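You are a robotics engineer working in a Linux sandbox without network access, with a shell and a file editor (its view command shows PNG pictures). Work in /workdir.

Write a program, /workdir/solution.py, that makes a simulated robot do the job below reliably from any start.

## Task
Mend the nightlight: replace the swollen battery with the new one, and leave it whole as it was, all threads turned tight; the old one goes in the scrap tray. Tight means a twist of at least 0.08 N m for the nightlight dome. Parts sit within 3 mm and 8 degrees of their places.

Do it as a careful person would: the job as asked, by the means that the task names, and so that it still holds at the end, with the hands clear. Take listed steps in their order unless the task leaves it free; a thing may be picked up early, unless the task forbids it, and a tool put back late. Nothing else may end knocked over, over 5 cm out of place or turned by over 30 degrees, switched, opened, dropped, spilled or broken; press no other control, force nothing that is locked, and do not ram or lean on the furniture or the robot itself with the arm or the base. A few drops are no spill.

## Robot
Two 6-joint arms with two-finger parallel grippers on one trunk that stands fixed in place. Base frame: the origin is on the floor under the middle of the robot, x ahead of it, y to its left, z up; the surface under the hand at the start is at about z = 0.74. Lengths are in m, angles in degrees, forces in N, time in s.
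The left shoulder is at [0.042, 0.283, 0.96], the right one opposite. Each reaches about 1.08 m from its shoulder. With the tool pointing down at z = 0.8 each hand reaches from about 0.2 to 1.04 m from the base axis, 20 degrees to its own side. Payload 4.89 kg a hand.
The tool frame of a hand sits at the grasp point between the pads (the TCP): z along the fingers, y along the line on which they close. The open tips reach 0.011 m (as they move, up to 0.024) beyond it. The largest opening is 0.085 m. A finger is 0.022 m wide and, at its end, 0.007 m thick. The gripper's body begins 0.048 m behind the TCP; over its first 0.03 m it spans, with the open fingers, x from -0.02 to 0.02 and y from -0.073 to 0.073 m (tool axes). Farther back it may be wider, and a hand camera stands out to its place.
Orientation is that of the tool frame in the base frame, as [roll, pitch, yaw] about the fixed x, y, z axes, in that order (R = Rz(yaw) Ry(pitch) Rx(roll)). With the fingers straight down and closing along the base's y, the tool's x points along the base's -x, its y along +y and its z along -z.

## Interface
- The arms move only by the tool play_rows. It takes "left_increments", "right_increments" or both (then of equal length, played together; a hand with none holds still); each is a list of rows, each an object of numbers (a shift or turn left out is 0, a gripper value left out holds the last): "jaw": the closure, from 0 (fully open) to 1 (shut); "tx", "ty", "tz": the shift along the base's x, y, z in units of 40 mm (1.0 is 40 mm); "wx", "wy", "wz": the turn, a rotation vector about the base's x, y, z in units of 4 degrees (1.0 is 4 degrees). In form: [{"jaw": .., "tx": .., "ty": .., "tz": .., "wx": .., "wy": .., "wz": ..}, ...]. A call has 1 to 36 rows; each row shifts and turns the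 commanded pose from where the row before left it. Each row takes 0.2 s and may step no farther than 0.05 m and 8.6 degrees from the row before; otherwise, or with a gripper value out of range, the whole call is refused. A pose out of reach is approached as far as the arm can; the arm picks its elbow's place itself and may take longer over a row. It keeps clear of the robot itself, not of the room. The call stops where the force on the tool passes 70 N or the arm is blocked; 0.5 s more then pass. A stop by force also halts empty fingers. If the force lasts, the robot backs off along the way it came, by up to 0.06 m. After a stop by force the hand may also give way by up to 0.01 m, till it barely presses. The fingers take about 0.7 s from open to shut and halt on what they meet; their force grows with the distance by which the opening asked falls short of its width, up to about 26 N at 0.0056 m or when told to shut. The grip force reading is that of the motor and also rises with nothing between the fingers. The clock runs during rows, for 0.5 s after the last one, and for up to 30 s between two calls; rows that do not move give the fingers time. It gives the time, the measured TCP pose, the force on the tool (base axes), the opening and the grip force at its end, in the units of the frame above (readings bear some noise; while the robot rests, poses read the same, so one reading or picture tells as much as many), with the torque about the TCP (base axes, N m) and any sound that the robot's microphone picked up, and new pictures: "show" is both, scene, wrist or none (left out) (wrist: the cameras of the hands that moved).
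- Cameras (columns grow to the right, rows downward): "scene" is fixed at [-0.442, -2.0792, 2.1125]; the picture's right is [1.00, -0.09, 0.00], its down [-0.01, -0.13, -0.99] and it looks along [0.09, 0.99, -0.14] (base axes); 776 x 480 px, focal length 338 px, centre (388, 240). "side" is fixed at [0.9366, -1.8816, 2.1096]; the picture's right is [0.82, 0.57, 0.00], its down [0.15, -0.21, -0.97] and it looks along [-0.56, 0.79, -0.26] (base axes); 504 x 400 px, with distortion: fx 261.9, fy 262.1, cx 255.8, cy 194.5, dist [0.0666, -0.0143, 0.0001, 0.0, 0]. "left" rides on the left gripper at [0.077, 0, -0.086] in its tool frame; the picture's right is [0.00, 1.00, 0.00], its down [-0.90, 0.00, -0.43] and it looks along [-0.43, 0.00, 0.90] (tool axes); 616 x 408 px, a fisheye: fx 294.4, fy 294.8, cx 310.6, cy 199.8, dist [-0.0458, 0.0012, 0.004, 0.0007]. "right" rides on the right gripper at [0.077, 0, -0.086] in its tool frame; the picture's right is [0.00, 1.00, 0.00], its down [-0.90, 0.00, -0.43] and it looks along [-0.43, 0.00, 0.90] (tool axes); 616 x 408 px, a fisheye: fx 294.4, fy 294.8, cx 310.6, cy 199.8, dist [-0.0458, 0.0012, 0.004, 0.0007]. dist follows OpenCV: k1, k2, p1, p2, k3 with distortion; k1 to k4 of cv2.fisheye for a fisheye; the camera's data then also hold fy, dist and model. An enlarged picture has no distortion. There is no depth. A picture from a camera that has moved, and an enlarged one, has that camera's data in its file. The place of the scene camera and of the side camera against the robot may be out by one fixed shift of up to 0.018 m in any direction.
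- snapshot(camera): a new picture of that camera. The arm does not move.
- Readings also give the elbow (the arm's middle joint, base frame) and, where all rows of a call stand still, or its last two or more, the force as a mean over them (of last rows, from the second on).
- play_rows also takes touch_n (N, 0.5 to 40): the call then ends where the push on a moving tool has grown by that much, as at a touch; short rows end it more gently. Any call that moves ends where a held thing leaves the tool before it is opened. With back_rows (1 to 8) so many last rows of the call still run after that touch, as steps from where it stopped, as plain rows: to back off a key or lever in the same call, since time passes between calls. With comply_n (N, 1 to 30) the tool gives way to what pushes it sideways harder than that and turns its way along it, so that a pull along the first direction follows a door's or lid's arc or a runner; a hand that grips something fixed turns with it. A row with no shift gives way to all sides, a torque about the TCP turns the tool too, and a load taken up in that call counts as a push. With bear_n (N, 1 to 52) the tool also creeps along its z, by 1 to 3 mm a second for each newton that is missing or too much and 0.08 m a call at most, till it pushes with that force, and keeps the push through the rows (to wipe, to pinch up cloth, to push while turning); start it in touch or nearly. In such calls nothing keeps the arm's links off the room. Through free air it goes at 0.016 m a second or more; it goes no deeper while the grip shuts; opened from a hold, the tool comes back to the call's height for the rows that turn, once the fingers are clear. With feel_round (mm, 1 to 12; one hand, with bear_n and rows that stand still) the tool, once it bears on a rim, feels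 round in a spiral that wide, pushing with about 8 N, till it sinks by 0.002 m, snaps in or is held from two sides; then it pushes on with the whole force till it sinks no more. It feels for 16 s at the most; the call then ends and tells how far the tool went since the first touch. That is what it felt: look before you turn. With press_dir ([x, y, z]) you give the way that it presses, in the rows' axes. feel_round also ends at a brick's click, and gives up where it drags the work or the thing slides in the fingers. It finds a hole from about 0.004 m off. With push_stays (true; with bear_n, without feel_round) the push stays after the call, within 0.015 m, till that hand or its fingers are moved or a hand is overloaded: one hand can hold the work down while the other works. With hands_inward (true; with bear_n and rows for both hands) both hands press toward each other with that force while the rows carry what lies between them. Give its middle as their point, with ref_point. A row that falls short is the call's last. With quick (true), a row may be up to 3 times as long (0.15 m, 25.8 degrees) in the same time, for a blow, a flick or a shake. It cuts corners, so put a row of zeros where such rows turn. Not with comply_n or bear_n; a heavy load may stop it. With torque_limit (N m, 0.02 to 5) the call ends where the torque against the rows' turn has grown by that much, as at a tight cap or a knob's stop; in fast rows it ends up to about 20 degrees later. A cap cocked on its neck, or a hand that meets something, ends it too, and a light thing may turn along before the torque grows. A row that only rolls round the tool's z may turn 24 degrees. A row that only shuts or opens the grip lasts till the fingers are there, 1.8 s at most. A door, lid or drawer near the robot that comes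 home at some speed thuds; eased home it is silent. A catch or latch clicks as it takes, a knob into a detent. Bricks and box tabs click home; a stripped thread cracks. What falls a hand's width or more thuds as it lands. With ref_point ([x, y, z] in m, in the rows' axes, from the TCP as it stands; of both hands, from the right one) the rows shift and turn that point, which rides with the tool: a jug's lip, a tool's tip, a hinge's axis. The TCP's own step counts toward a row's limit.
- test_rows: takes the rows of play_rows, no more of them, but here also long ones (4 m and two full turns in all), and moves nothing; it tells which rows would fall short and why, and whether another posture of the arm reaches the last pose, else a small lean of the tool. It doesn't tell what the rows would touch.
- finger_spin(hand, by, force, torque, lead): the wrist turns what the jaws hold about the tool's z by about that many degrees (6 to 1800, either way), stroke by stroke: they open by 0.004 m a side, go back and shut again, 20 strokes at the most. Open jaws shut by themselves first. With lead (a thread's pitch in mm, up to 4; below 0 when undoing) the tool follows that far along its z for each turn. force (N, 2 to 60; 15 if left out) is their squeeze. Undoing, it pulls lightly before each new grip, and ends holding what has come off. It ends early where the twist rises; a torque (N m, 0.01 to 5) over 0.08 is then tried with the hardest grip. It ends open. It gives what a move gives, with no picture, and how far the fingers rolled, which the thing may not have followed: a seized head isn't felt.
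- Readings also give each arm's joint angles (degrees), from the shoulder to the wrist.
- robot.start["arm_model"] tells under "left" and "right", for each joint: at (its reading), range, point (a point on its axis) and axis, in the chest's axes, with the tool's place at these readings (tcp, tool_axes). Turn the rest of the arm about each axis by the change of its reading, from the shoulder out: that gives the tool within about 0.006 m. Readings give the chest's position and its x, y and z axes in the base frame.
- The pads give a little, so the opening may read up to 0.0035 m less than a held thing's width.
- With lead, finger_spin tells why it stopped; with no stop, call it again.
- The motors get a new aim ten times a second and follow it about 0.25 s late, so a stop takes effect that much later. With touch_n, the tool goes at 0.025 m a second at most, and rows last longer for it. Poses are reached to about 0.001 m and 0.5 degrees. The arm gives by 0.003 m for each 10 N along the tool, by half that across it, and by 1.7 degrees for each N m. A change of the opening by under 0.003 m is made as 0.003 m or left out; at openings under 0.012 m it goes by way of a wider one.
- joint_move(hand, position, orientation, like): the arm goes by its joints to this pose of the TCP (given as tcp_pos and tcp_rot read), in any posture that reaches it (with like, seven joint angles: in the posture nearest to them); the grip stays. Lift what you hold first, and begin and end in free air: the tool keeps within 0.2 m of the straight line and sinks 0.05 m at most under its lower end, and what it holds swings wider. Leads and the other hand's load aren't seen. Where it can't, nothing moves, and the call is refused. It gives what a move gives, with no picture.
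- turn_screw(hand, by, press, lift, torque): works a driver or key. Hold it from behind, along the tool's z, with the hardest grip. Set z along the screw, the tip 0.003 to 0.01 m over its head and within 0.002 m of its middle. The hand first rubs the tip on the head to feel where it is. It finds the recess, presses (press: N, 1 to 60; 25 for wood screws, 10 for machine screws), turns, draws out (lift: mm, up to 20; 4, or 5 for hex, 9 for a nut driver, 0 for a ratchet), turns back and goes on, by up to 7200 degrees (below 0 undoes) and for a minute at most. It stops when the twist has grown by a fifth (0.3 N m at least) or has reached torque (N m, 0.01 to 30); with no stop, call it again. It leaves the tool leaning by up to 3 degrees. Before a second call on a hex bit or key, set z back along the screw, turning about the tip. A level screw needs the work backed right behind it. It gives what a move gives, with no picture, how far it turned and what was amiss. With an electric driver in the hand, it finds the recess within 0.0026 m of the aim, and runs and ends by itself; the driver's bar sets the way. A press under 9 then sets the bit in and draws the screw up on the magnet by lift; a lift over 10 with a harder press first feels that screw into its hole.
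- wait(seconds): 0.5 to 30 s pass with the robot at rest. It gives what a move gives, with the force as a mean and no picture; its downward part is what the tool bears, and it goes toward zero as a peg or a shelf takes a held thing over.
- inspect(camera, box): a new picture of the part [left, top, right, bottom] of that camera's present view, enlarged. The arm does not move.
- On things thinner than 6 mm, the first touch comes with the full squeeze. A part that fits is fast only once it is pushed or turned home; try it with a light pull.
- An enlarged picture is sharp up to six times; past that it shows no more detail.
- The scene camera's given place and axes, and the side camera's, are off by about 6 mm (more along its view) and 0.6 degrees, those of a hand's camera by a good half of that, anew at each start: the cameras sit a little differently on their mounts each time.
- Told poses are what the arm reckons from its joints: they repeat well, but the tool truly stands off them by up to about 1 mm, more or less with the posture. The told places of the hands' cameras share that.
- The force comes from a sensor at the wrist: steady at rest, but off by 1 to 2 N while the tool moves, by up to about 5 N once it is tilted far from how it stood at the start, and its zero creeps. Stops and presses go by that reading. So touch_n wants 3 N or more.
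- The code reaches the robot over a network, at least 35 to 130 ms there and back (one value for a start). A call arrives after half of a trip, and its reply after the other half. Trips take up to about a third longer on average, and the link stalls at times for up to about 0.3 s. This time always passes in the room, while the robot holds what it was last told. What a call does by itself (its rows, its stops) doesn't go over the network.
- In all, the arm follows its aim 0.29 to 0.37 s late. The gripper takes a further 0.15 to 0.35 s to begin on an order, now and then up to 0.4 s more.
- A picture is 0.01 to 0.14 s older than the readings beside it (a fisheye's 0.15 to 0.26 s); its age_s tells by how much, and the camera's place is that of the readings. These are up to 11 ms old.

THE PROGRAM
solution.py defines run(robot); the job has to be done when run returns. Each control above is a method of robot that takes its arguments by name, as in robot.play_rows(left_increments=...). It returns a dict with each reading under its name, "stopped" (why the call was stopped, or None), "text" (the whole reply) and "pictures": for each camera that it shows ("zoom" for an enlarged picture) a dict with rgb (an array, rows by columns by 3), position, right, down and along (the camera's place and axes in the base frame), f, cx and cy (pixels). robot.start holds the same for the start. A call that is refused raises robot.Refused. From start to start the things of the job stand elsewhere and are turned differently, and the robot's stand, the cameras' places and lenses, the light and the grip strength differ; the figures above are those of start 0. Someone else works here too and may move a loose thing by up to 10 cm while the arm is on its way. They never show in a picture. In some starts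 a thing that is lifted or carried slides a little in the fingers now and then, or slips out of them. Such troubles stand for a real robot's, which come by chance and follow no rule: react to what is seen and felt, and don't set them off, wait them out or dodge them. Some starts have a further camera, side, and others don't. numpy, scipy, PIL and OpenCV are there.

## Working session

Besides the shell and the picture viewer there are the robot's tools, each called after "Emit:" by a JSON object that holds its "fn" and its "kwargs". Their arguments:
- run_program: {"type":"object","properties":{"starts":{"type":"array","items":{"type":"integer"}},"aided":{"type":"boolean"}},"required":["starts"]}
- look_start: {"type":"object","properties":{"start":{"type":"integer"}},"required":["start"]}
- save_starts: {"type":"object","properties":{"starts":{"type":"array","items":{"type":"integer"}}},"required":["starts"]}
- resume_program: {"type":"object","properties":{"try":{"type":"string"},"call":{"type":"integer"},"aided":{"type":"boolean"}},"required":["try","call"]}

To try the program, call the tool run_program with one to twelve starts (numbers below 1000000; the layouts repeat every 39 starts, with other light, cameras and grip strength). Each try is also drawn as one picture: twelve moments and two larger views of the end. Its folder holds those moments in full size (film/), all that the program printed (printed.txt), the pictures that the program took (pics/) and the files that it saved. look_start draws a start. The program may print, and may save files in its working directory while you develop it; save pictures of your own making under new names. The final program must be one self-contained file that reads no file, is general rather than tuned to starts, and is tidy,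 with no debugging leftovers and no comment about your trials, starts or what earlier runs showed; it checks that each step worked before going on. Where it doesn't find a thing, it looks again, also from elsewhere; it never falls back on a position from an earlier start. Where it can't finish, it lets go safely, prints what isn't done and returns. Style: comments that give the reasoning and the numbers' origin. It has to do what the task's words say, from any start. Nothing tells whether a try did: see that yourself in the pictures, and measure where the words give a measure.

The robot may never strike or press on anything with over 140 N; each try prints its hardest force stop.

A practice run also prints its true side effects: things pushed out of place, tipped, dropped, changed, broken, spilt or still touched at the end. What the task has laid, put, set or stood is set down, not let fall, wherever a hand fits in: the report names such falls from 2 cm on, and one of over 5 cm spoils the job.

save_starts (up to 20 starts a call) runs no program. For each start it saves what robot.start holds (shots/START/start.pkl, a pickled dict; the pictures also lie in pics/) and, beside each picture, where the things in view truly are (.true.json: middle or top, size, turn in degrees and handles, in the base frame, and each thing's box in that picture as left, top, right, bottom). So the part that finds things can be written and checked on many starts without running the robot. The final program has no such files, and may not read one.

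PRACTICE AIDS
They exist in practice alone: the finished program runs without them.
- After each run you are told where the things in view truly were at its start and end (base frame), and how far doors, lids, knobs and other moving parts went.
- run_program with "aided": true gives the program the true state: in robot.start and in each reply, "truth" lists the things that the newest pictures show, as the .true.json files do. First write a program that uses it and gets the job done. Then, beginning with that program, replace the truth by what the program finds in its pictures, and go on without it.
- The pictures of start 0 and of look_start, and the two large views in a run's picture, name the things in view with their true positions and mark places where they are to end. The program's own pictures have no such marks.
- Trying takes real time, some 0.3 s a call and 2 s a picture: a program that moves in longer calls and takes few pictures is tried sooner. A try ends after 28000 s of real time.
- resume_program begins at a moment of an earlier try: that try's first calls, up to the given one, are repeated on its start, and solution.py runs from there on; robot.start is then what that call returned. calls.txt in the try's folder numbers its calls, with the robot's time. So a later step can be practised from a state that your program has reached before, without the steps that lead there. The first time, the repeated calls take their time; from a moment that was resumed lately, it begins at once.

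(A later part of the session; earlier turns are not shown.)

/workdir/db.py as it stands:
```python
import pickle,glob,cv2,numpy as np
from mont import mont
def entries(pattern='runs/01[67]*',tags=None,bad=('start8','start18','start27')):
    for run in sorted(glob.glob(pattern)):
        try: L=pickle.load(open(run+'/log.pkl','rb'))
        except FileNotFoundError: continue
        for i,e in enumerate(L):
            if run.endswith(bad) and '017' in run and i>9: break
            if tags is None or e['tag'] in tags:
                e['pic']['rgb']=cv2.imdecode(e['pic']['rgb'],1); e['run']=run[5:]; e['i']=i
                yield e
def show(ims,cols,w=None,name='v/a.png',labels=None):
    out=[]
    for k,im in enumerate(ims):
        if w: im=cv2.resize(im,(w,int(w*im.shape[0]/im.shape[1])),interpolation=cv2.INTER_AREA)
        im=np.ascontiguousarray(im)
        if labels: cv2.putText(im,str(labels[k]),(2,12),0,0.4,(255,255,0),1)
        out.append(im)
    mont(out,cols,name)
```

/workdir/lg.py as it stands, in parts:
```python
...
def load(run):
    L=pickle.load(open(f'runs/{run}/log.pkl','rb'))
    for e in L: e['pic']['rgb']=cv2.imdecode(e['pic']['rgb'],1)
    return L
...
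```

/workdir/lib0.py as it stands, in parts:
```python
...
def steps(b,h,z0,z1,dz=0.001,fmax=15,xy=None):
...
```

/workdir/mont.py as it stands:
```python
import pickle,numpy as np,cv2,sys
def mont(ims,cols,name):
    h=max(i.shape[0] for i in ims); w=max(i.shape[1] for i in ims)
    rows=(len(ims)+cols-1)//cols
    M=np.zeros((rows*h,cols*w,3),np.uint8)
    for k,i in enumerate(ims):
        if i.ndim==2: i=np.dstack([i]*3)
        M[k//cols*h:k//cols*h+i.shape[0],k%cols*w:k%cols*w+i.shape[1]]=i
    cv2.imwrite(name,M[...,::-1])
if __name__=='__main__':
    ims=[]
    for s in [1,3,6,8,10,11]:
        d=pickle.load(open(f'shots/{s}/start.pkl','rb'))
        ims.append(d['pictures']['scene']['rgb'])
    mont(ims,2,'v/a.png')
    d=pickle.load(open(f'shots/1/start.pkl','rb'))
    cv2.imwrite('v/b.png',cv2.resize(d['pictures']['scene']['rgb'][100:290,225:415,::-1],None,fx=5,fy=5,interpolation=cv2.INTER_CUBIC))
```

View /workdir/v/a.png

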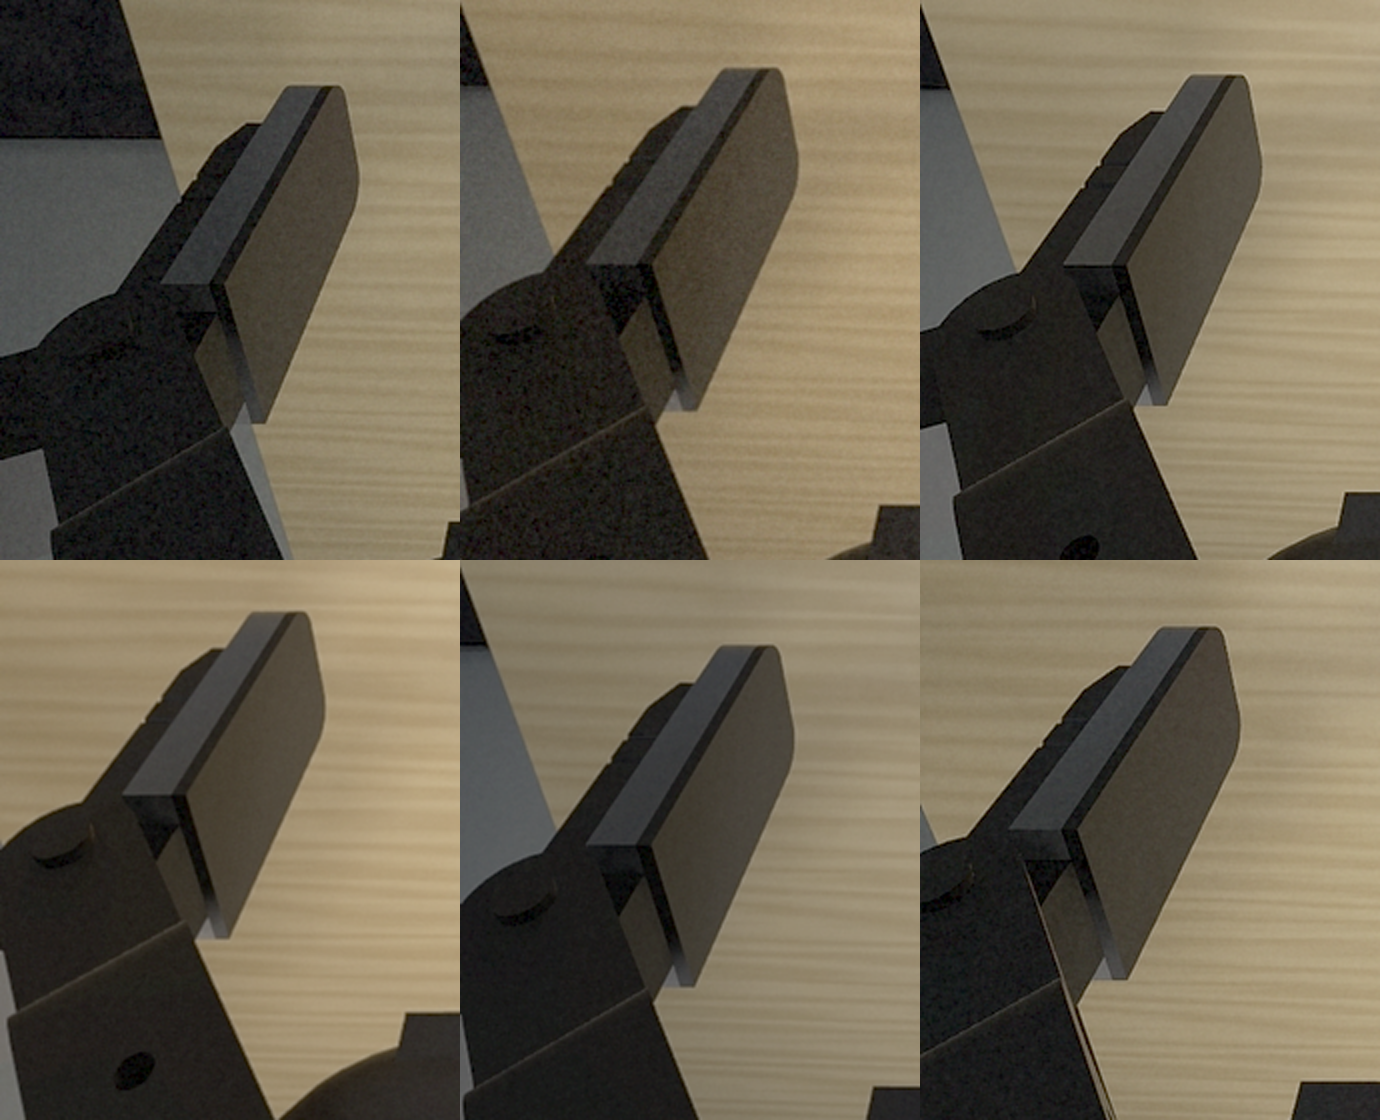

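```bash
cd /workdir && cat > vis.py <<'EOF'
import numpy as np, cv2
from collections import namedtuple
from scipy.spatial.transform import Rotation
TABLE=0.74
def about_z(yaw): return Rotation.from_euler('z',yaw,degrees=True).as_matrix()
def wrap(a,p=360): return (a+p/2)%p-p/2
class Pose:
    def __init__(s,at,axes=None,yaw=0):
        s.at=np.array(at,float); s.axes=about_z(yaw) if axes is None else axes
    def place(s,P): return np.asarray(P)@s.axes.T+s.at
    def nudged(s,d): return Pose(s.at+d[:3],Rotation.from_rotvec(d[3:],degrees=True).as_matrix()@s.axes)
    @property
    def yaw(s): return np.degrees(np.arctan2(s.axes[1,0]-s.axes[0,1],s.axes[0,0]+s.axes[1,1]))
    @property
    def lean(s): return np.degrees(np.arccos(np.clip(s.axes[2,2],-1,1)))
HUES={'light':(1/3,1/3,1/3),'dark':(-1/3,-1/3,-1/3),'cool':(-1,0,1),'warm':(1,0,-1),'white':(0,0,1),'green':(-1,1,0),'red':(1,-1,0),'purple':(0,-1,1),'pale':(1,0,0)}
class View:
    def __init__(s,pic,shift=0,balance=1):
        s.pic=pic; s.origin=np.array(pic['position'])+shift
        s.axes=np.array([pic['right'],pic['down'],pic['along']])
        s.rgb=cv2.GaussianBlur(pic['rgb'].astype(np.float32),(0,0),0.8)*np.float32(balance)
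    def flat(s,P):
        q=(P-s.origin)@s.axes.T
        return q[...,:2]/np.maximum(q[...,2:],1e-3)
    def pixels(s,P):
        p=s.pic; q=s.flat(P)
        if p.get('model')=='fisheye':
            r=np.linalg.norm(q,axis=-1,keepdims=True)+1e-9; a=np.arctan(r)
            q=q/r*a*np.polyval([*p['dist'][::-1],1],a*a)
        return q*[p['f'],p.get('fy',p['f'])]+[p['cx'],p['cy']]
    def colours(s,uv):
        uv=uv.astype(np.float32)
        return cv2.remap(s.rgb,uv[...,0],uv[...,1],cv2.INTER_LINEAR,borderMode=cv2.BORDER_CONSTANT,borderValue=(np.nan,)*3)
Patch=namedtuple('Patch','points hue count')
def ring(r,z,x=0,y=0,n=48):
    a=np.linspace(0,2*np.pi,n,endpoint=False); return np.c_[x+r*np.cos(a),y+r*np.sin(a),np.full(n,z)]
def lathe(*profile,x=0,y=0): return np.vstack([ring(r,z,x,y) for r,z in profile])
def block(xs,ys,zs): return np.array([(x,y,z) for x in xs for y in ys for z in zs],float)
def outline(view,shape,pose):
    spots,along,hues=[],[],[]
    for patch in shape:
        q=view.flat(pose.place(patch.points)).astype(np.float32)
        k=cv2.convexHull(q,returnPoints=False)[:,0]; k=np.r_[k,k[0]]
        run=np.r_[0,np.cumsum(np.linalg.norm(np.diff(q[k],axis=0),axis=1))]
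        t=(np.arange(patch.count)+0.5)/patch.count*run[-1]
        at=lambda t: np.stack([np.interp(t%run[-1],run,patch.points[k,i]) for i in range(3)],-1)
        spots.append(at(t)); along.append(at(t+run[-1]/200)-at(t-run[-1]/200)); hues+= [HUES[patch.hue]]*patch.count
    return np.vstack(spots),np.vstack(along),np.array(hues,np.float32)
def normals(view,pose,spots,along):
    uv=view.pixels(pose.place(spots)); t=view.pixels(pose.place(spots+along))-uv
    t/=np.linalg.norm(t,axis=1,keepdims=True)+1e-9
    return uv,np.c_[t[:,1],-t[:,0]]
def contrast(inner,outer,hues):
    c=((inner-outer)*hues).sum(-1)/(0.5*(inner+outer).mean(-1)+12)
    return np.nan_to_num(c)
def scan(view,shape,pose,reach,turns=(0,),grain=0.0015,rises=(0,),full=0.3):
    g=np.arange(-int(reach/grain),int(reach/grain)+1)*grain
    shifts=np.array([(x,y,z) for x in g for y in g if np.hypot(x,y)<=reach+1e-6 for z in rises])
    best=(-9,pose)
    for turn in turns:
        p=pose.nudged(np.r_[0,0,0,0,0,turn]); spots,along,hues=outline(view,shape,p)
        _,n=normals(view,p,spots,along)
        n*=0.8*grain*view.pic['f']/np.linalg.norm(p.at-view.origin)
        uv=view.pixels(p.place(spots)+shifts[:,None])
        score=np.tanh(contrast(view.colours(uv-n),view.colours(uv+n),hues)/full).mean(1)
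        k=score.argmax()
        if score[k]>best[0]: best=(score[k],Pose(p.at+shifts[k],p.axes))
    return best[1]
def refine(view,shape,pose,spread,prior=None,windows=(0.002,0.0015,0.001,0.0007,0.0007),least=0.08,debug=None):
    spread=np.array(spread,float); free=np.flatnonzero(spread); prior=prior or pose
    scale=view.pic['f']/np.linalg.norm(pose.at-view.origin)
    for window in windows:
        spots,along,hues=outline(view,shape,pose); uv,n=normals(view,pose,spots,along)
        w=max(2.,window*scale); steps=np.arange(-int(2*w)-4,int(2*w)+5)/2
        c=view.colours(uv[:,None]+n[:,None]*steps[:,None])
        rise=np.nan_to_num(((c[:,:-6]-c[:,6:])*hues[:,None]).sum(-1)); steps=steps[3:-3]
        k=rise.argmax(1); i=np.arange(len(k)); kk=np.clip(k,1,len(steps)-2)
        a,b,d=rise[i,kk-1],rise[i,kk],rise[i,kk+1]
        off=steps[kk]+0.25*(a-d)/np.minimum(a-2*b+d,-1e-6)
        strength=contrast(c[i,kk],c[i,kk+6],hues)
        good=(k==kk)&(strength>least)
        J=np.stack([((view.pixels(pose.nudged(np.eye(6)[j]*spread[j]*0.01).place(spots))-uv)*n).sum(1)*100 for j in free],1)
        astray=np.r_[pose.at-prior.at,Rotation.from_matrix(pose.axes@prior.axes.T).as_rotvec(degrees=True)][free]/spread[free]
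        x=np.zeros(len(free)); off=np.where(good,off,0)
        for soft in (w,w/2,w/4):
            weight=good*np.minimum(strength/(3*least),1)/(1+((off-J@x)/soft)**2)**2
            x=np.linalg.solve(J.T@(J*weight[:,None])+np.eye(len(free)),J.T@(weight*off)-astray)
        d=np.zeros(6); d[free]=x*spread[free]; pose=pose.nudged(d)
    hit=good&(np.abs(off-J@x)<max(1,0.0005*scale))
    if debug is not None: debug.update(uv=uv,n=n,off=off,good=good,hit=hit,strength=strength,spots=spots,res=(off-J@x)/scale)
    return pose,hit.mean()
def draw(view,dbg,gamma=0.7,k=1):
    im=(255*(view.pic['rgb']/255.)**gamma).astype(np.uint8)
    if k!=1: im=cv2.resize(im,None,fx=k,fy=k,interpolation=cv2.INTER_CUBIC)
    for p,h in zip(dbg['uv'],dbg['hit']):
        cv2.circle(im,tuple(np.int32(((p+0.5)*k-0.5)*16)),24,(0,255,0) if h else (255,0,255),-1,cv2.LINE_AA,4)
    return im
def pad(side,tip=0.011,back=-0.0265,half=0.011,r=0.003,gap=0.0853):
    a=np.radians([0,30,60,90]); prof=[(s*(half-r+r*np.cos(t)),tip-r+r*np.sin(t)) for s in(1,-1) for t in a]+[(half,back),(-half,back)]
    return Patch(np.array([(x,side*y,z) for x,z in prof for y in(gap/2,gap/2+0.0075)]),'dark',80)
def calibrate(e,PADS=None,dbg=None):
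    PADS=PADS or [pad(1),pad(-1)]
    v=View(e['pic']); tool=Pose(e['pos'],e['axes'])
    p=scan(v,PADS,tool,0.008,grain=0.001,rises=np.arange(-7,8)*0.001)
    p,q=refine(v,PADS,p,[0.01,0.01,0.01,0,0,0],debug=dbg)
    return tool.axes.T@(tool.at-p.at),q,v
EOF
cat > t2.py <<'EOF'
from db import *; from vis import *
import time
ims=[];S=[];RES=[]
for e in entries(tags=['fingers']):
    d={}; t=time.time(); sh,q,v=calibrate(e,dbg=d); S.append(sh); RES.append(np.where(d['good'],d['res'],np.nan))
    print(e['run'],e['hand'][0],np.round(sh*1000,1),round(q,2),round(time.time()-t,1),end=' | ')
    if len(ims)<2: ims.append(draw(v,d,k=2)[400:1000])
print(); print(np.mean(S,0)*1000,np.std(S,0)*1000)
show(ims,1)
EOF
python3 t2.py
```

```text
016_start21 r [ 2.1 -1.3 -1.5] 0.54 0.1 | 016_start21 l [-3.6 -0.7 -0.5] 0.39 0.1 | 016_start36 r [-2.3  0.2 -0.6] 0.52 0.1 | 016_start36 l [-2.   1.1  0.5] 0.48 0.0 | 017_start1 r [ 1.2  0.7 -3.2] 0.46 0.0 | 017_start1 l [ 0.5  1.6 -0.1] 0.49 0.0 | 017_start12 r [-2.7  0.9 -5.9] 0.38 0.0 | 017_start12 l [-2.4  1.4 -3.8] 0.44 0.0 | 017_start15 r [ 1.1 -0.3 -0.1] 0.49 0.0 | 017_start15 l [ 3.6  3.7 -7.7] 0.5 0.0 | 017_start17 r [-2.8  2.7  1.5] 0.52 0.0 | 017_start17 l [-1.9  1.2  1.8] 0.54 0.0 | 017_start18 r [ 2.5  2.8 -0.6] 0.48 0.1 | 017_start18 l [-2.6 -1.4  2.7] 0.5 0.1 | 017_start19 r [4.2 4.2 0. ] 0.48 0.0 | 017_start19 l [0.8 1.7 2. ] 0.48 0.0 | 017_start22 r [-5.   2.8  4.8] 0.48 0.0 | 017_start22 l [ 1.4 -1.2  3.2] 0.51 0.0 | 017_start27 r [ 3.7 -4.9 -3.8] 0.52 0.0 | 017_start27 l [2.6 0.2 4. ] 0.47 0.0 | 017_start3 r [1.7 0.8 3.6] 0.59 0.0 | 017_start3 l [ 0.4 -0.1 -6.2] 0.46 0.0 | 017_start33 r [-5.4  2.5 -3.6] 0.53 0.0 | 017_start33 l [0.5 0.5 1.3] 0.48 0.0 | 017_start7 r [ 5.8  0.2 -9.1] 0.46 0.0 | 017_start7 l [ 2.2 -1.4 -7.5]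 0.56 0.0 | 017_start8 r [ 2.4  0.6 -5.7] 0.49 0.0 | 017_start8 l [-5.4  1.2  1.6] 0.44 0.0 | 
[ 0.02715938  0.7051496  -1.1822    ] [2.99742014 1.8172735  3.79083292]
```

View /workdir/v/a.png

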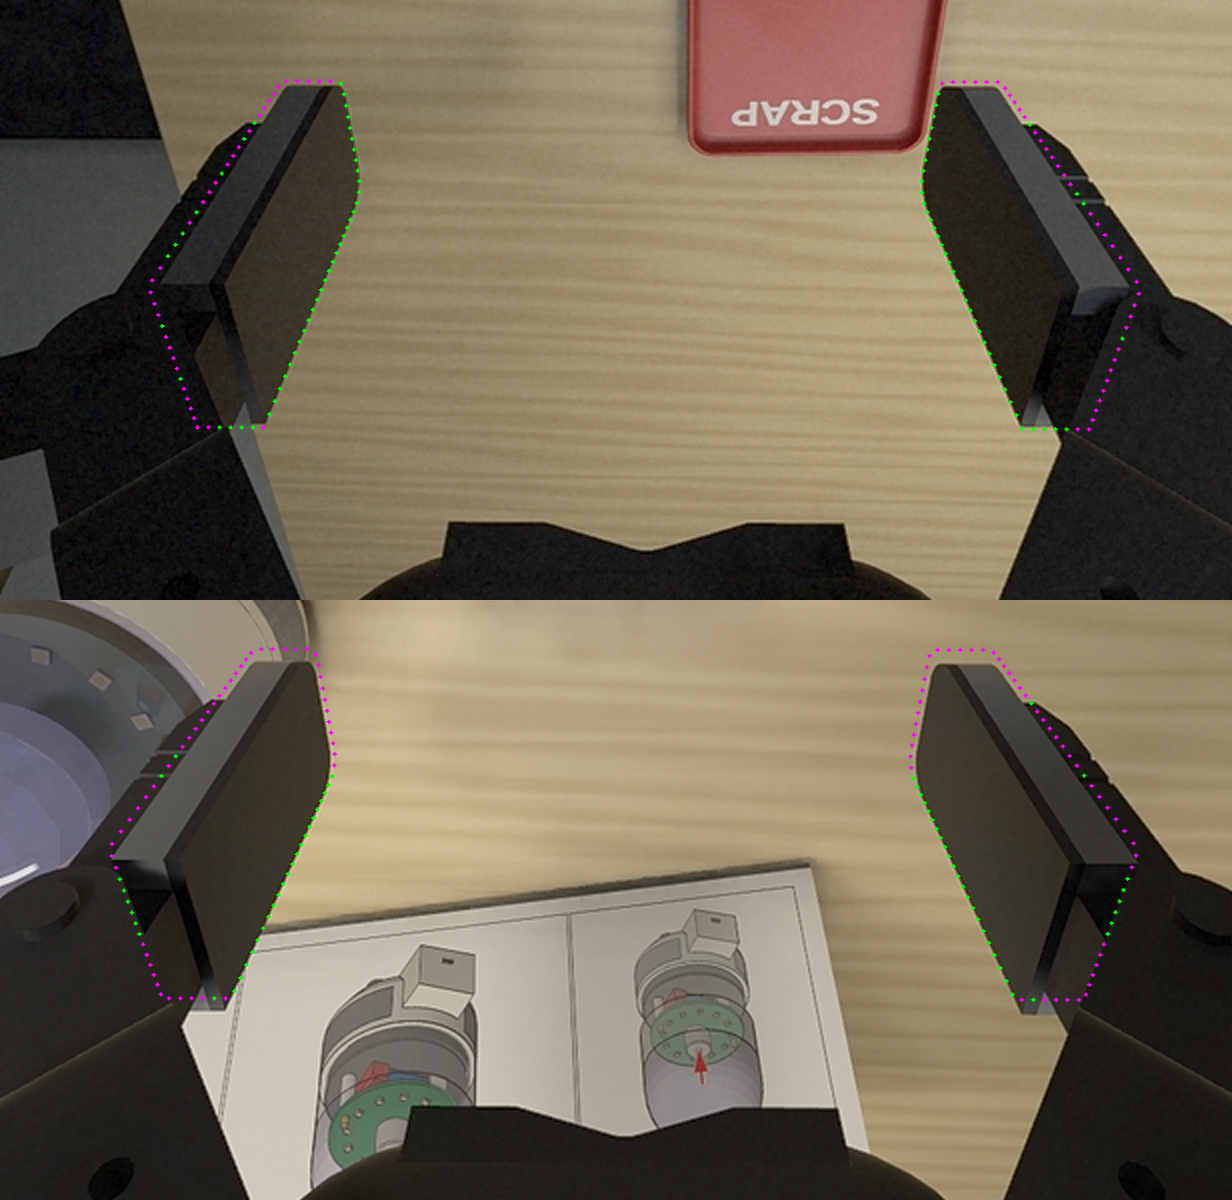

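```bash
cd /workdir && python3 - <<'EOF'
s=open('vis.py').read()
s=s.replace("Patch=namedtuple('Patch','points hue count')","Patch=namedtuple('Patch','points hue count seen',defaults=[None])")
s=s.replace("""        spots.append(at(t)); along.append(at(t+run[-1]/200)-at(t-run[-1]/200)); hues+= [HUES[patch.hue]]*patch.count
""","""        if patch.seen: t=t[patch.seen(*at(t).T)]
        spots.append(at(t)); along.append(at(t+run[-1]/200)-at(t-run[-1]/200)); hues+= [HUES[patch.hue]]*len(t)
""")
s=s[:s.index('def pad(')]+'''def pad(side,tip=0.011,back=-0.0265,half=0.011,r=0.003,gap=0.0853,thick=0.0075):
    a=np.radians([0,22,45,68,90]); prof=[(s*(half-r+r*np.cos(t)),tip-r+r*np.sin(t)) for s in(1,-1) for t in a]+[(half,back),(-half,back)]
    return Patch(np.array([(x,side*y,z) for x,z in prof for y in(gap/2,gap/2+thick)]),'dark',200,lambda x,y,z:(z>0.003)|(abs(y)<gap/2+0.002))
def calibrate(e,PADS=None,dbg=None):
    PADS=PADS or [pad(1),pad(-1)]
    v=View(e['pic']); tool=Pose(e['pos'],e['axes'])
    p=scan(v,PADS,tool,0.010,grain=0.001,rises=np.arange(-10,11)*0.001)
    p,q=refine(v,PADS,p,[0.01,0.01,0.01,0,0,0],debug=dbg)
    return tool.axes.T@(tool.at-p.at),q,v
'''
open('vis.py','w').write(s)
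EOF
cat > t3.py <<'EOF'
from db import *; from vis import *
from scipy.optimize import least_squares
E=list(entries(tags=['fingers']))
names=['tip','back','r','thick']
def pads(x): return [pad(s,back=x[0]/1000,r=x[1]/1000,thick=x[2]/1000,half=x[3]/1000) for s in(1,-1)]
V=[View(e['pic']) for e in E]
P=[scan(v,pads([-26.5,4,7,11]),Pose(e['pos'],e['axes']),0.01,grain=0.001,rises=np.arange(-10,11)*0.001) for v,e in zip(V,E)]
def cost(x):
    c=[]
    for v,p in zip(V,P):
        d={}; refine(v,pads(x),p,[0.01]*3+[0]*3,debug=d); c.append(np.mean(np.where(d['good'],np.minimum(np.abs(d['res'])*1000,0.5),0.5)))
    return np.mean(c)
x=np.array([-26.5,4,7,11.]); c=cost(x); print(c)
for st in (0.8,0.4,0.2,0.1):
    for rep in range(2):
        for j in range(4):
            for s in (1,-1):
                while True:
                    y=x.copy(); y[j]+=s*st; cy=cost(y)
                    if cy<c: x,c=y,cy
                    else: break
    print(st,x,c)
ims=[];S=[]
for e in E:
    d={}; sh,q,v=calibrate(e,pads(x),dbg=d); S.append(sh)
    print(e['hand'][0],np.round(sh*1000,1),round(q,2),end=' | ')
    if len(ims)<2: ims.append(draw(v,d,k=2)[430:900])
print(); print(np.mean(S,0)*1000,np.std(S,0)*1000)
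show(ims,1)
EOF
time python3 t3.py
```

```text
0.13994994732911073
0.8 [-26.5   4.8   6.2  11. ] 0.09479251203690567
0.4 [-26.1   4.8   6.6  11. ] 0.09028273256486964
0.2 [-26.3   5.    6.4  11. ] 0.0834286423306075
0.1 [-26.3   5.    6.4  11. ] 0.0834286423306075
r [ 2.  -1.3 -1.8] 1.0 | l [-3.5 -0.7  1.2] 1.0 | r [-2.3  0.2 -0.5] 1.0 | l [-2.   1.   0.2] 0.98 | r [ 1.2  0.7 -3.5] 0.99 | l [ 0.5  1.6 -0.5] 1.0 | r [-2.7  1.  -4.6] 1.0 | l [-2.4  1.4 -2.3] 0.98 | r [ 1.  -0.3 -0.7] 0.97 | l [ 3.6  3.7 -8.3] 0.97 | r [-2.7  2.7  1.4] 1.0 | l [-1.8  1.3  1. ] 0.91 | r [ 2.5  2.8 -0.6] 1.0 | l [-2.7 -1.4  4.3] 0.99 | r [ 4.2  4.2 -0.1] 1.0 | l [0.9 1.7 1.9] 1.0 | r [-5.1  2.7  5.9] 0.96 | l [ 1.4 -1.2  2. ] 1.0 | r [-1.4 -2.2  1. ] 1.0 | l [2.5 0.3 5.5] 0.99 | r [1.6 0.7 3. ] 1.0 | l [ 0.5 -0.1 -6. ] 0.96 | r [-5.3  2.5 -3.6] 1.0 | l [0.5 0.5 1.3] 1.0 | r [  5.7   0.3 -10.5] 0.97 | l [ 2.2 -1.4 -7.8] 1.0 | r [ 2.5  0.6 -5.7] 1.0 | l [-5.5  1.2  3.1] 0.98 | 
[-0.15617564  0.80608598 -0.8810656 ] [2.91408462 1.5704656  4.05433608]
real	0m15.969s
user	0m15.590s
sys	0m1.021s
```

View /workdir/v/a.png

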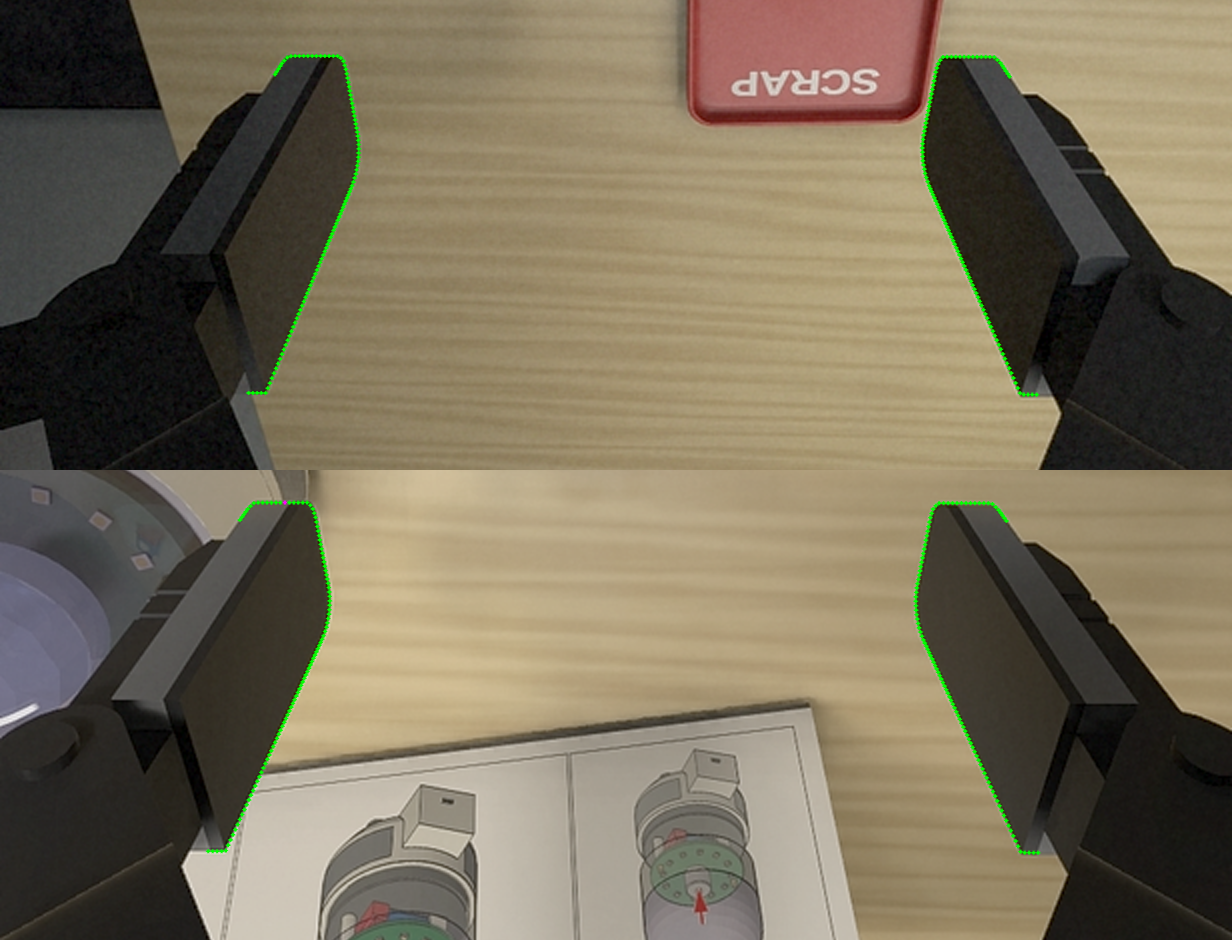

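```bash
cd /workdir && python3 - <<'EOF'
s=open('vis.py').read()
s=s.replace("back=-0.0265,half=0.011,r=0.003,gap=0.0853,thick=0.0075","back=-0.0263,half=0.011,r=0.005,gap=0.0853,thick=0.0064")
s=s.replace("p=scan(v,PADS,tool,0.010,grain=0.001,rises=np.arange(-10,11)*0.001)","p=scan(v,PADS,tool,0.012,grain=0.0012,rises=np.arange(-12,13)*0.0012)")
open('vis.py','w').write(s)
EOF
cat >> db.py <<'EOF'
def prepared(tags,pattern='runs/01[67]*'):
    import vis,os
    C=pickle.load(open('cal.pkl','rb')) if os.path.exists('cal.pkl') else {}
    for e in entries(pattern,tags=list(tags)+['fingers']):
        k=(e['run'],e['hand'])
        if e['tag']=='fingers':
            if k not in C:
                C[k]=vis.calibrate(e)[0]; pickle.dump(C,open('cal.pkl','wb'))
            if 'fingers' not in tags: continue
        if k not in C: C[k]=np.zeros(3)
        e['view']=vis.View(e['pic'],e['axes']@C[k]); yield e
def true(e,name):
    import vis
    t=e['truth'][name]; c=np.array(t['centre'],float); lam=t['yaw']+90
    if name=='nightlight base': c[:2]+=vis.about_z(lam)[:2,0]*0.011
    return c,lam
EOF
rm -f cal.pkl; cat > t4.py <<'EOF'
from db import *; from vis import *
def orth(e,name,z,half=0.06,n=500):
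    c,lam=true(e,name); g=np.linspace(-half,half,n)
    P=Pose([c[0],c[1],z],yaw=lam).place(np.stack([*np.meshgrid(g,-g),np.zeros((n,n))],-1))
    im=np.nan_to_num(e['view'].colours(e['view'].pixels(P))); im=(255*(im/255)**0.7).astype(np.uint8)
    for t in np.arange(-0.06,0.061,0.01):
        k=int((t+half)/2/half*(n-1))
        if 0<=k<n: im[k,::6]=(255,255,0); im[::6,k]=(255,255,0)
    return im
E={(e['tag'],e['hand']):e for e in prepared(['fingers','board_parked','new_parked','cradle','old_on','new_on','knob'],'runs/017_start17')}
show([orth(E['board_parked','right'],'light board',0.742,0.05),orth(E['new_parked','left'],'new battery',0.762,0.03),orth(E['cradle','left'],'nightlight base',0.791),
 orth(E['old_on','right'],'nightlight base',0.811),orth(E['cradle','left'],'nightlight base',0.805),orth(E['new_on','right'],'nightlight base',0.825)],3)
EOF
python3 -c "
from db import *
for e in prepared(['fingers']): pass
"; python3 t4.py
```

```text
(no output)
```

View /workdir/v/a.png

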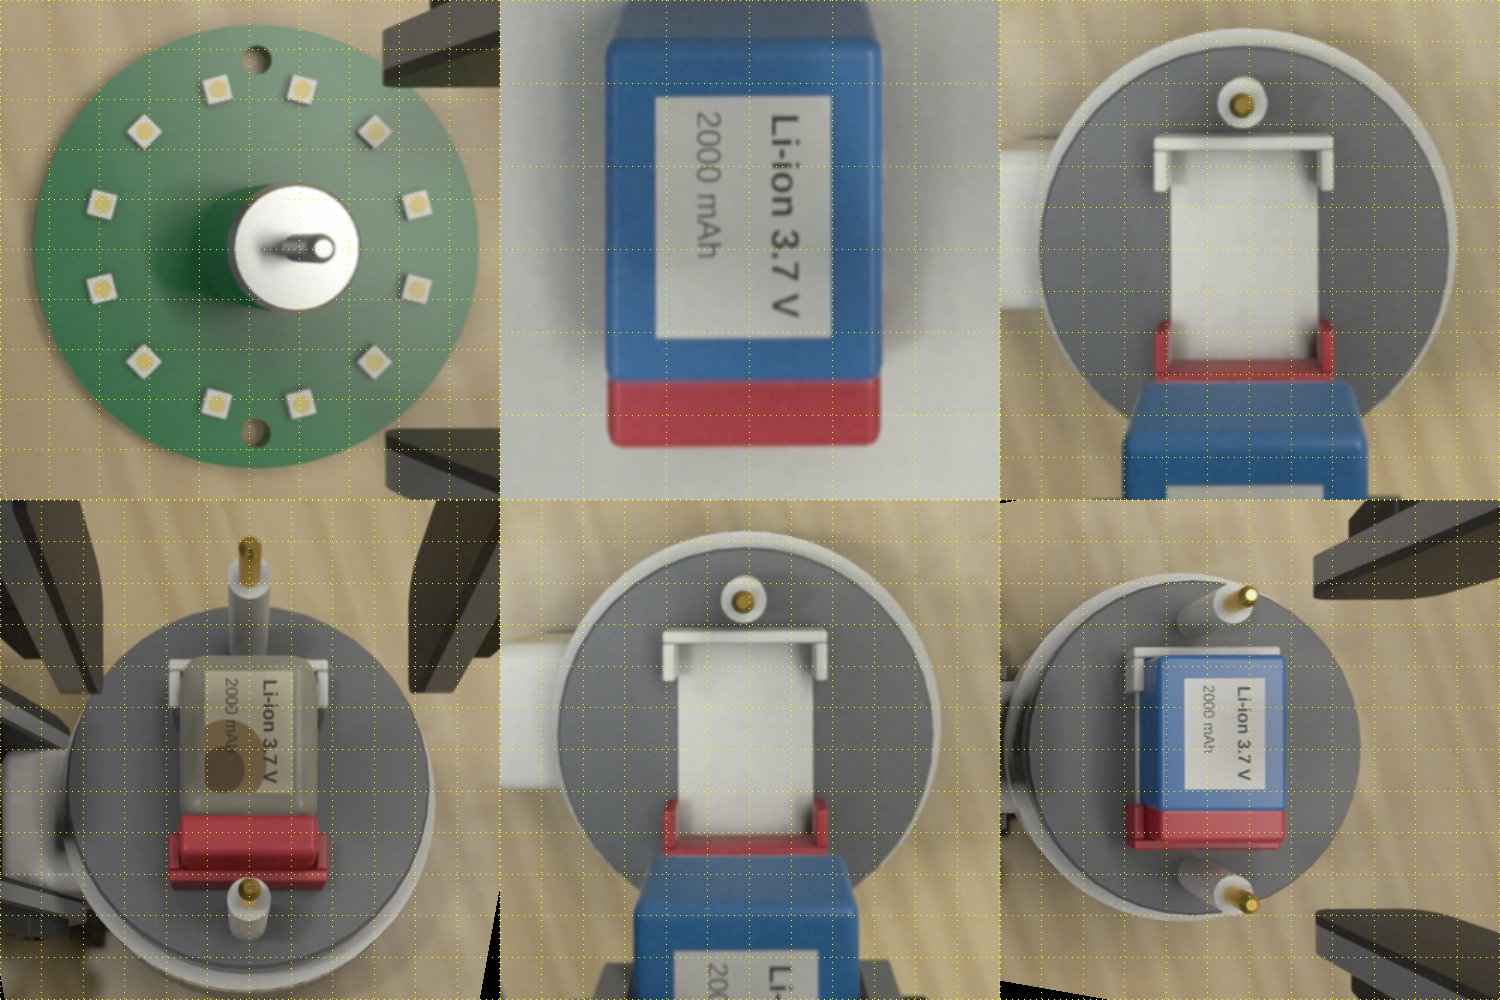

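```bash
cd /workdir && cat > shapes.py <<'EOF'
from vis import *
def board(R=44,rl=32.7,s=2.5,zl=3,rh=37.4,hole=3):
    m=1e-3
    leds=[Patch(block(((rl-s)*m,(rl+s)*m),(-s*m,s*m),(zl*m,))@about_z(a).T,'pale',12) for a in range(15,360,30)]
    return [Patch(lathe((R*m,0),(R*m,0.002)),'green',80),*leds,*[Patch(ring(hole*m,0.002,0,y*rh*m),'red',16) for y in(1,-1)]]
def battery(w=10.6,a=-10.6,b=18.6,zl=18,W=16.6,cut=-16,L=24.6,top=17.6):
    m=1e-3
    return [Patch(block((-w*m,w*m),(a*m,b*m),(zl*m,)),'pale',80),Patch(block((-W*m,W*m),(cut*m,L*m),(0.001,top*m)),'cool',80),Patch(block((-W*m,W*m),(-L*m,cut*m),(0.001,top*m)),'red',40)]
def base(R=49,zd=51,R2=50,rp=5,yp=37.5,pin=2.2,zp=84,cx=19.7,cy=27.7,cz=65):
    m=1e-3
    return [Patch(lathe((R*m,zd*m),(R2*m,0.042)),'dark',120),
      *[Patch(lathe((rp*m,0.076),(rp*m,0.066),y=s*yp*m),'white',24) for s in(1,-1)],
      *[Patch(lathe((pin*m,0.076),(pin*m,zp*m),y=s*yp*m),'warm',20) for s in(1,-1)],
      Patch(block((-cx*m,cx*m),(0.015,cy*m),(0.053,cz*m)),'white',40,lambda x,y,z:y>0.016),
      Patch(block((-cx*m,cx*m),(-0.015,-cy*m),(0.053,cz*m)),'red',40,lambda x,y,z:y<-0.016)]
def dome(rk=16,zk=98,R=53,z0=40,z1=50,H=50):
    m=1e-3
    a=np.radians(np.arange(0,80,10))
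    return [Patch(lathe((rk*m,zk*m),(rk*m,0.119)),'white',80),Patch(lathe((R*m,z0*m),*zip(R*m*np.cos(a),(z1+H*np.sin(a))*m)),'dark',100)]
def lens(R=27,z1=6,H=26):
    m=1e-3; a=np.radians(np.arange(0,90,10))
    return [Patch(lathe((R*m,0),*zip(R*m*np.cos(a),(z1+H*np.sin(a))*m)),'cool',100)]
HEIGHT={'light board':0.014,'new battery':0.009,'swollen battery':0.009,'nightlight base':0.0425,'nightlight dome':0.0595,'prism lens':0.016}
def true_pose(e,name):
    from db import true
    c,lam=true(e,name); c[2]-=HEIGHT[name]; return Pose(c,yaw=lam)
def crop(v,d,size=380):
    lo,hi=d['uv'].min(0),d['uv'].max(0); c=(lo+hi)/2; h=(hi-lo).max()/2*1.15; k=size/2/h
    M=np.array([[k,0,size/2-k*c[0]],[0,k,size/2-k*c[1]]])
    im=cv2.warpAffine((255*(v.pic['rgb']/255.)**0.7).astype(np.uint8),M,(size,size),flags=cv2.INTER_CUBIC)
    for p,g in zip(d['uv']@M[:,:2].T+M[:,2],d['hit']): cv2.circle(im,tuple(np.int32(p*16)),18,(0,255,0) if g else (255,0,255),-1,cv2.LINE_AA,4)
    return im
EOF
cat > t5.py <<'EOF'
from db import *; from shapes import *
M={'board':('light board',board()),'new':('new battery',battery()),'cradle':('nightlight base',base()),'old':('nightlight base',base()),'knob':('nightlight dome',dome()),'lamp':('nightlight dome',dome()),'dome':('nightlight dome',dome()),'lens':('prism lens',lens())}
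ims=[];lab=[]
for e in prepared(['lamp','knob','dome_held','dome_parked','lens_on','lens_held','lens_parked','board_held','old_on','cradle','new_held','new_on'],'runs/017_start17'):
    if e['i'] not in (4,5,9,11,13,14,16,17,20,22,28,29,33,39,41,44): continue
    n,sh=M[e['tag'].split('_')[0]] if e['tag']!='new_on' else M['old']
    t=true_pose(e,n); p=scan(e['view'],sh,t,0.003); d={}
    p,q=refine(e['view'],sh,p,[0.01,0.01,0.001,0,0,3],prior=t,debug=d)
    ims.append(crop(e['view'],d)); lab.append(f"{e['tag']} {np.round((p.at-t.at)*1000,1)} {wrap(p.yaw-t.yaw):.1f} q{q:.2f}")
show(ims,4,labels=lab)
EOF
python3 t5.py
```

```text
(no output)
```

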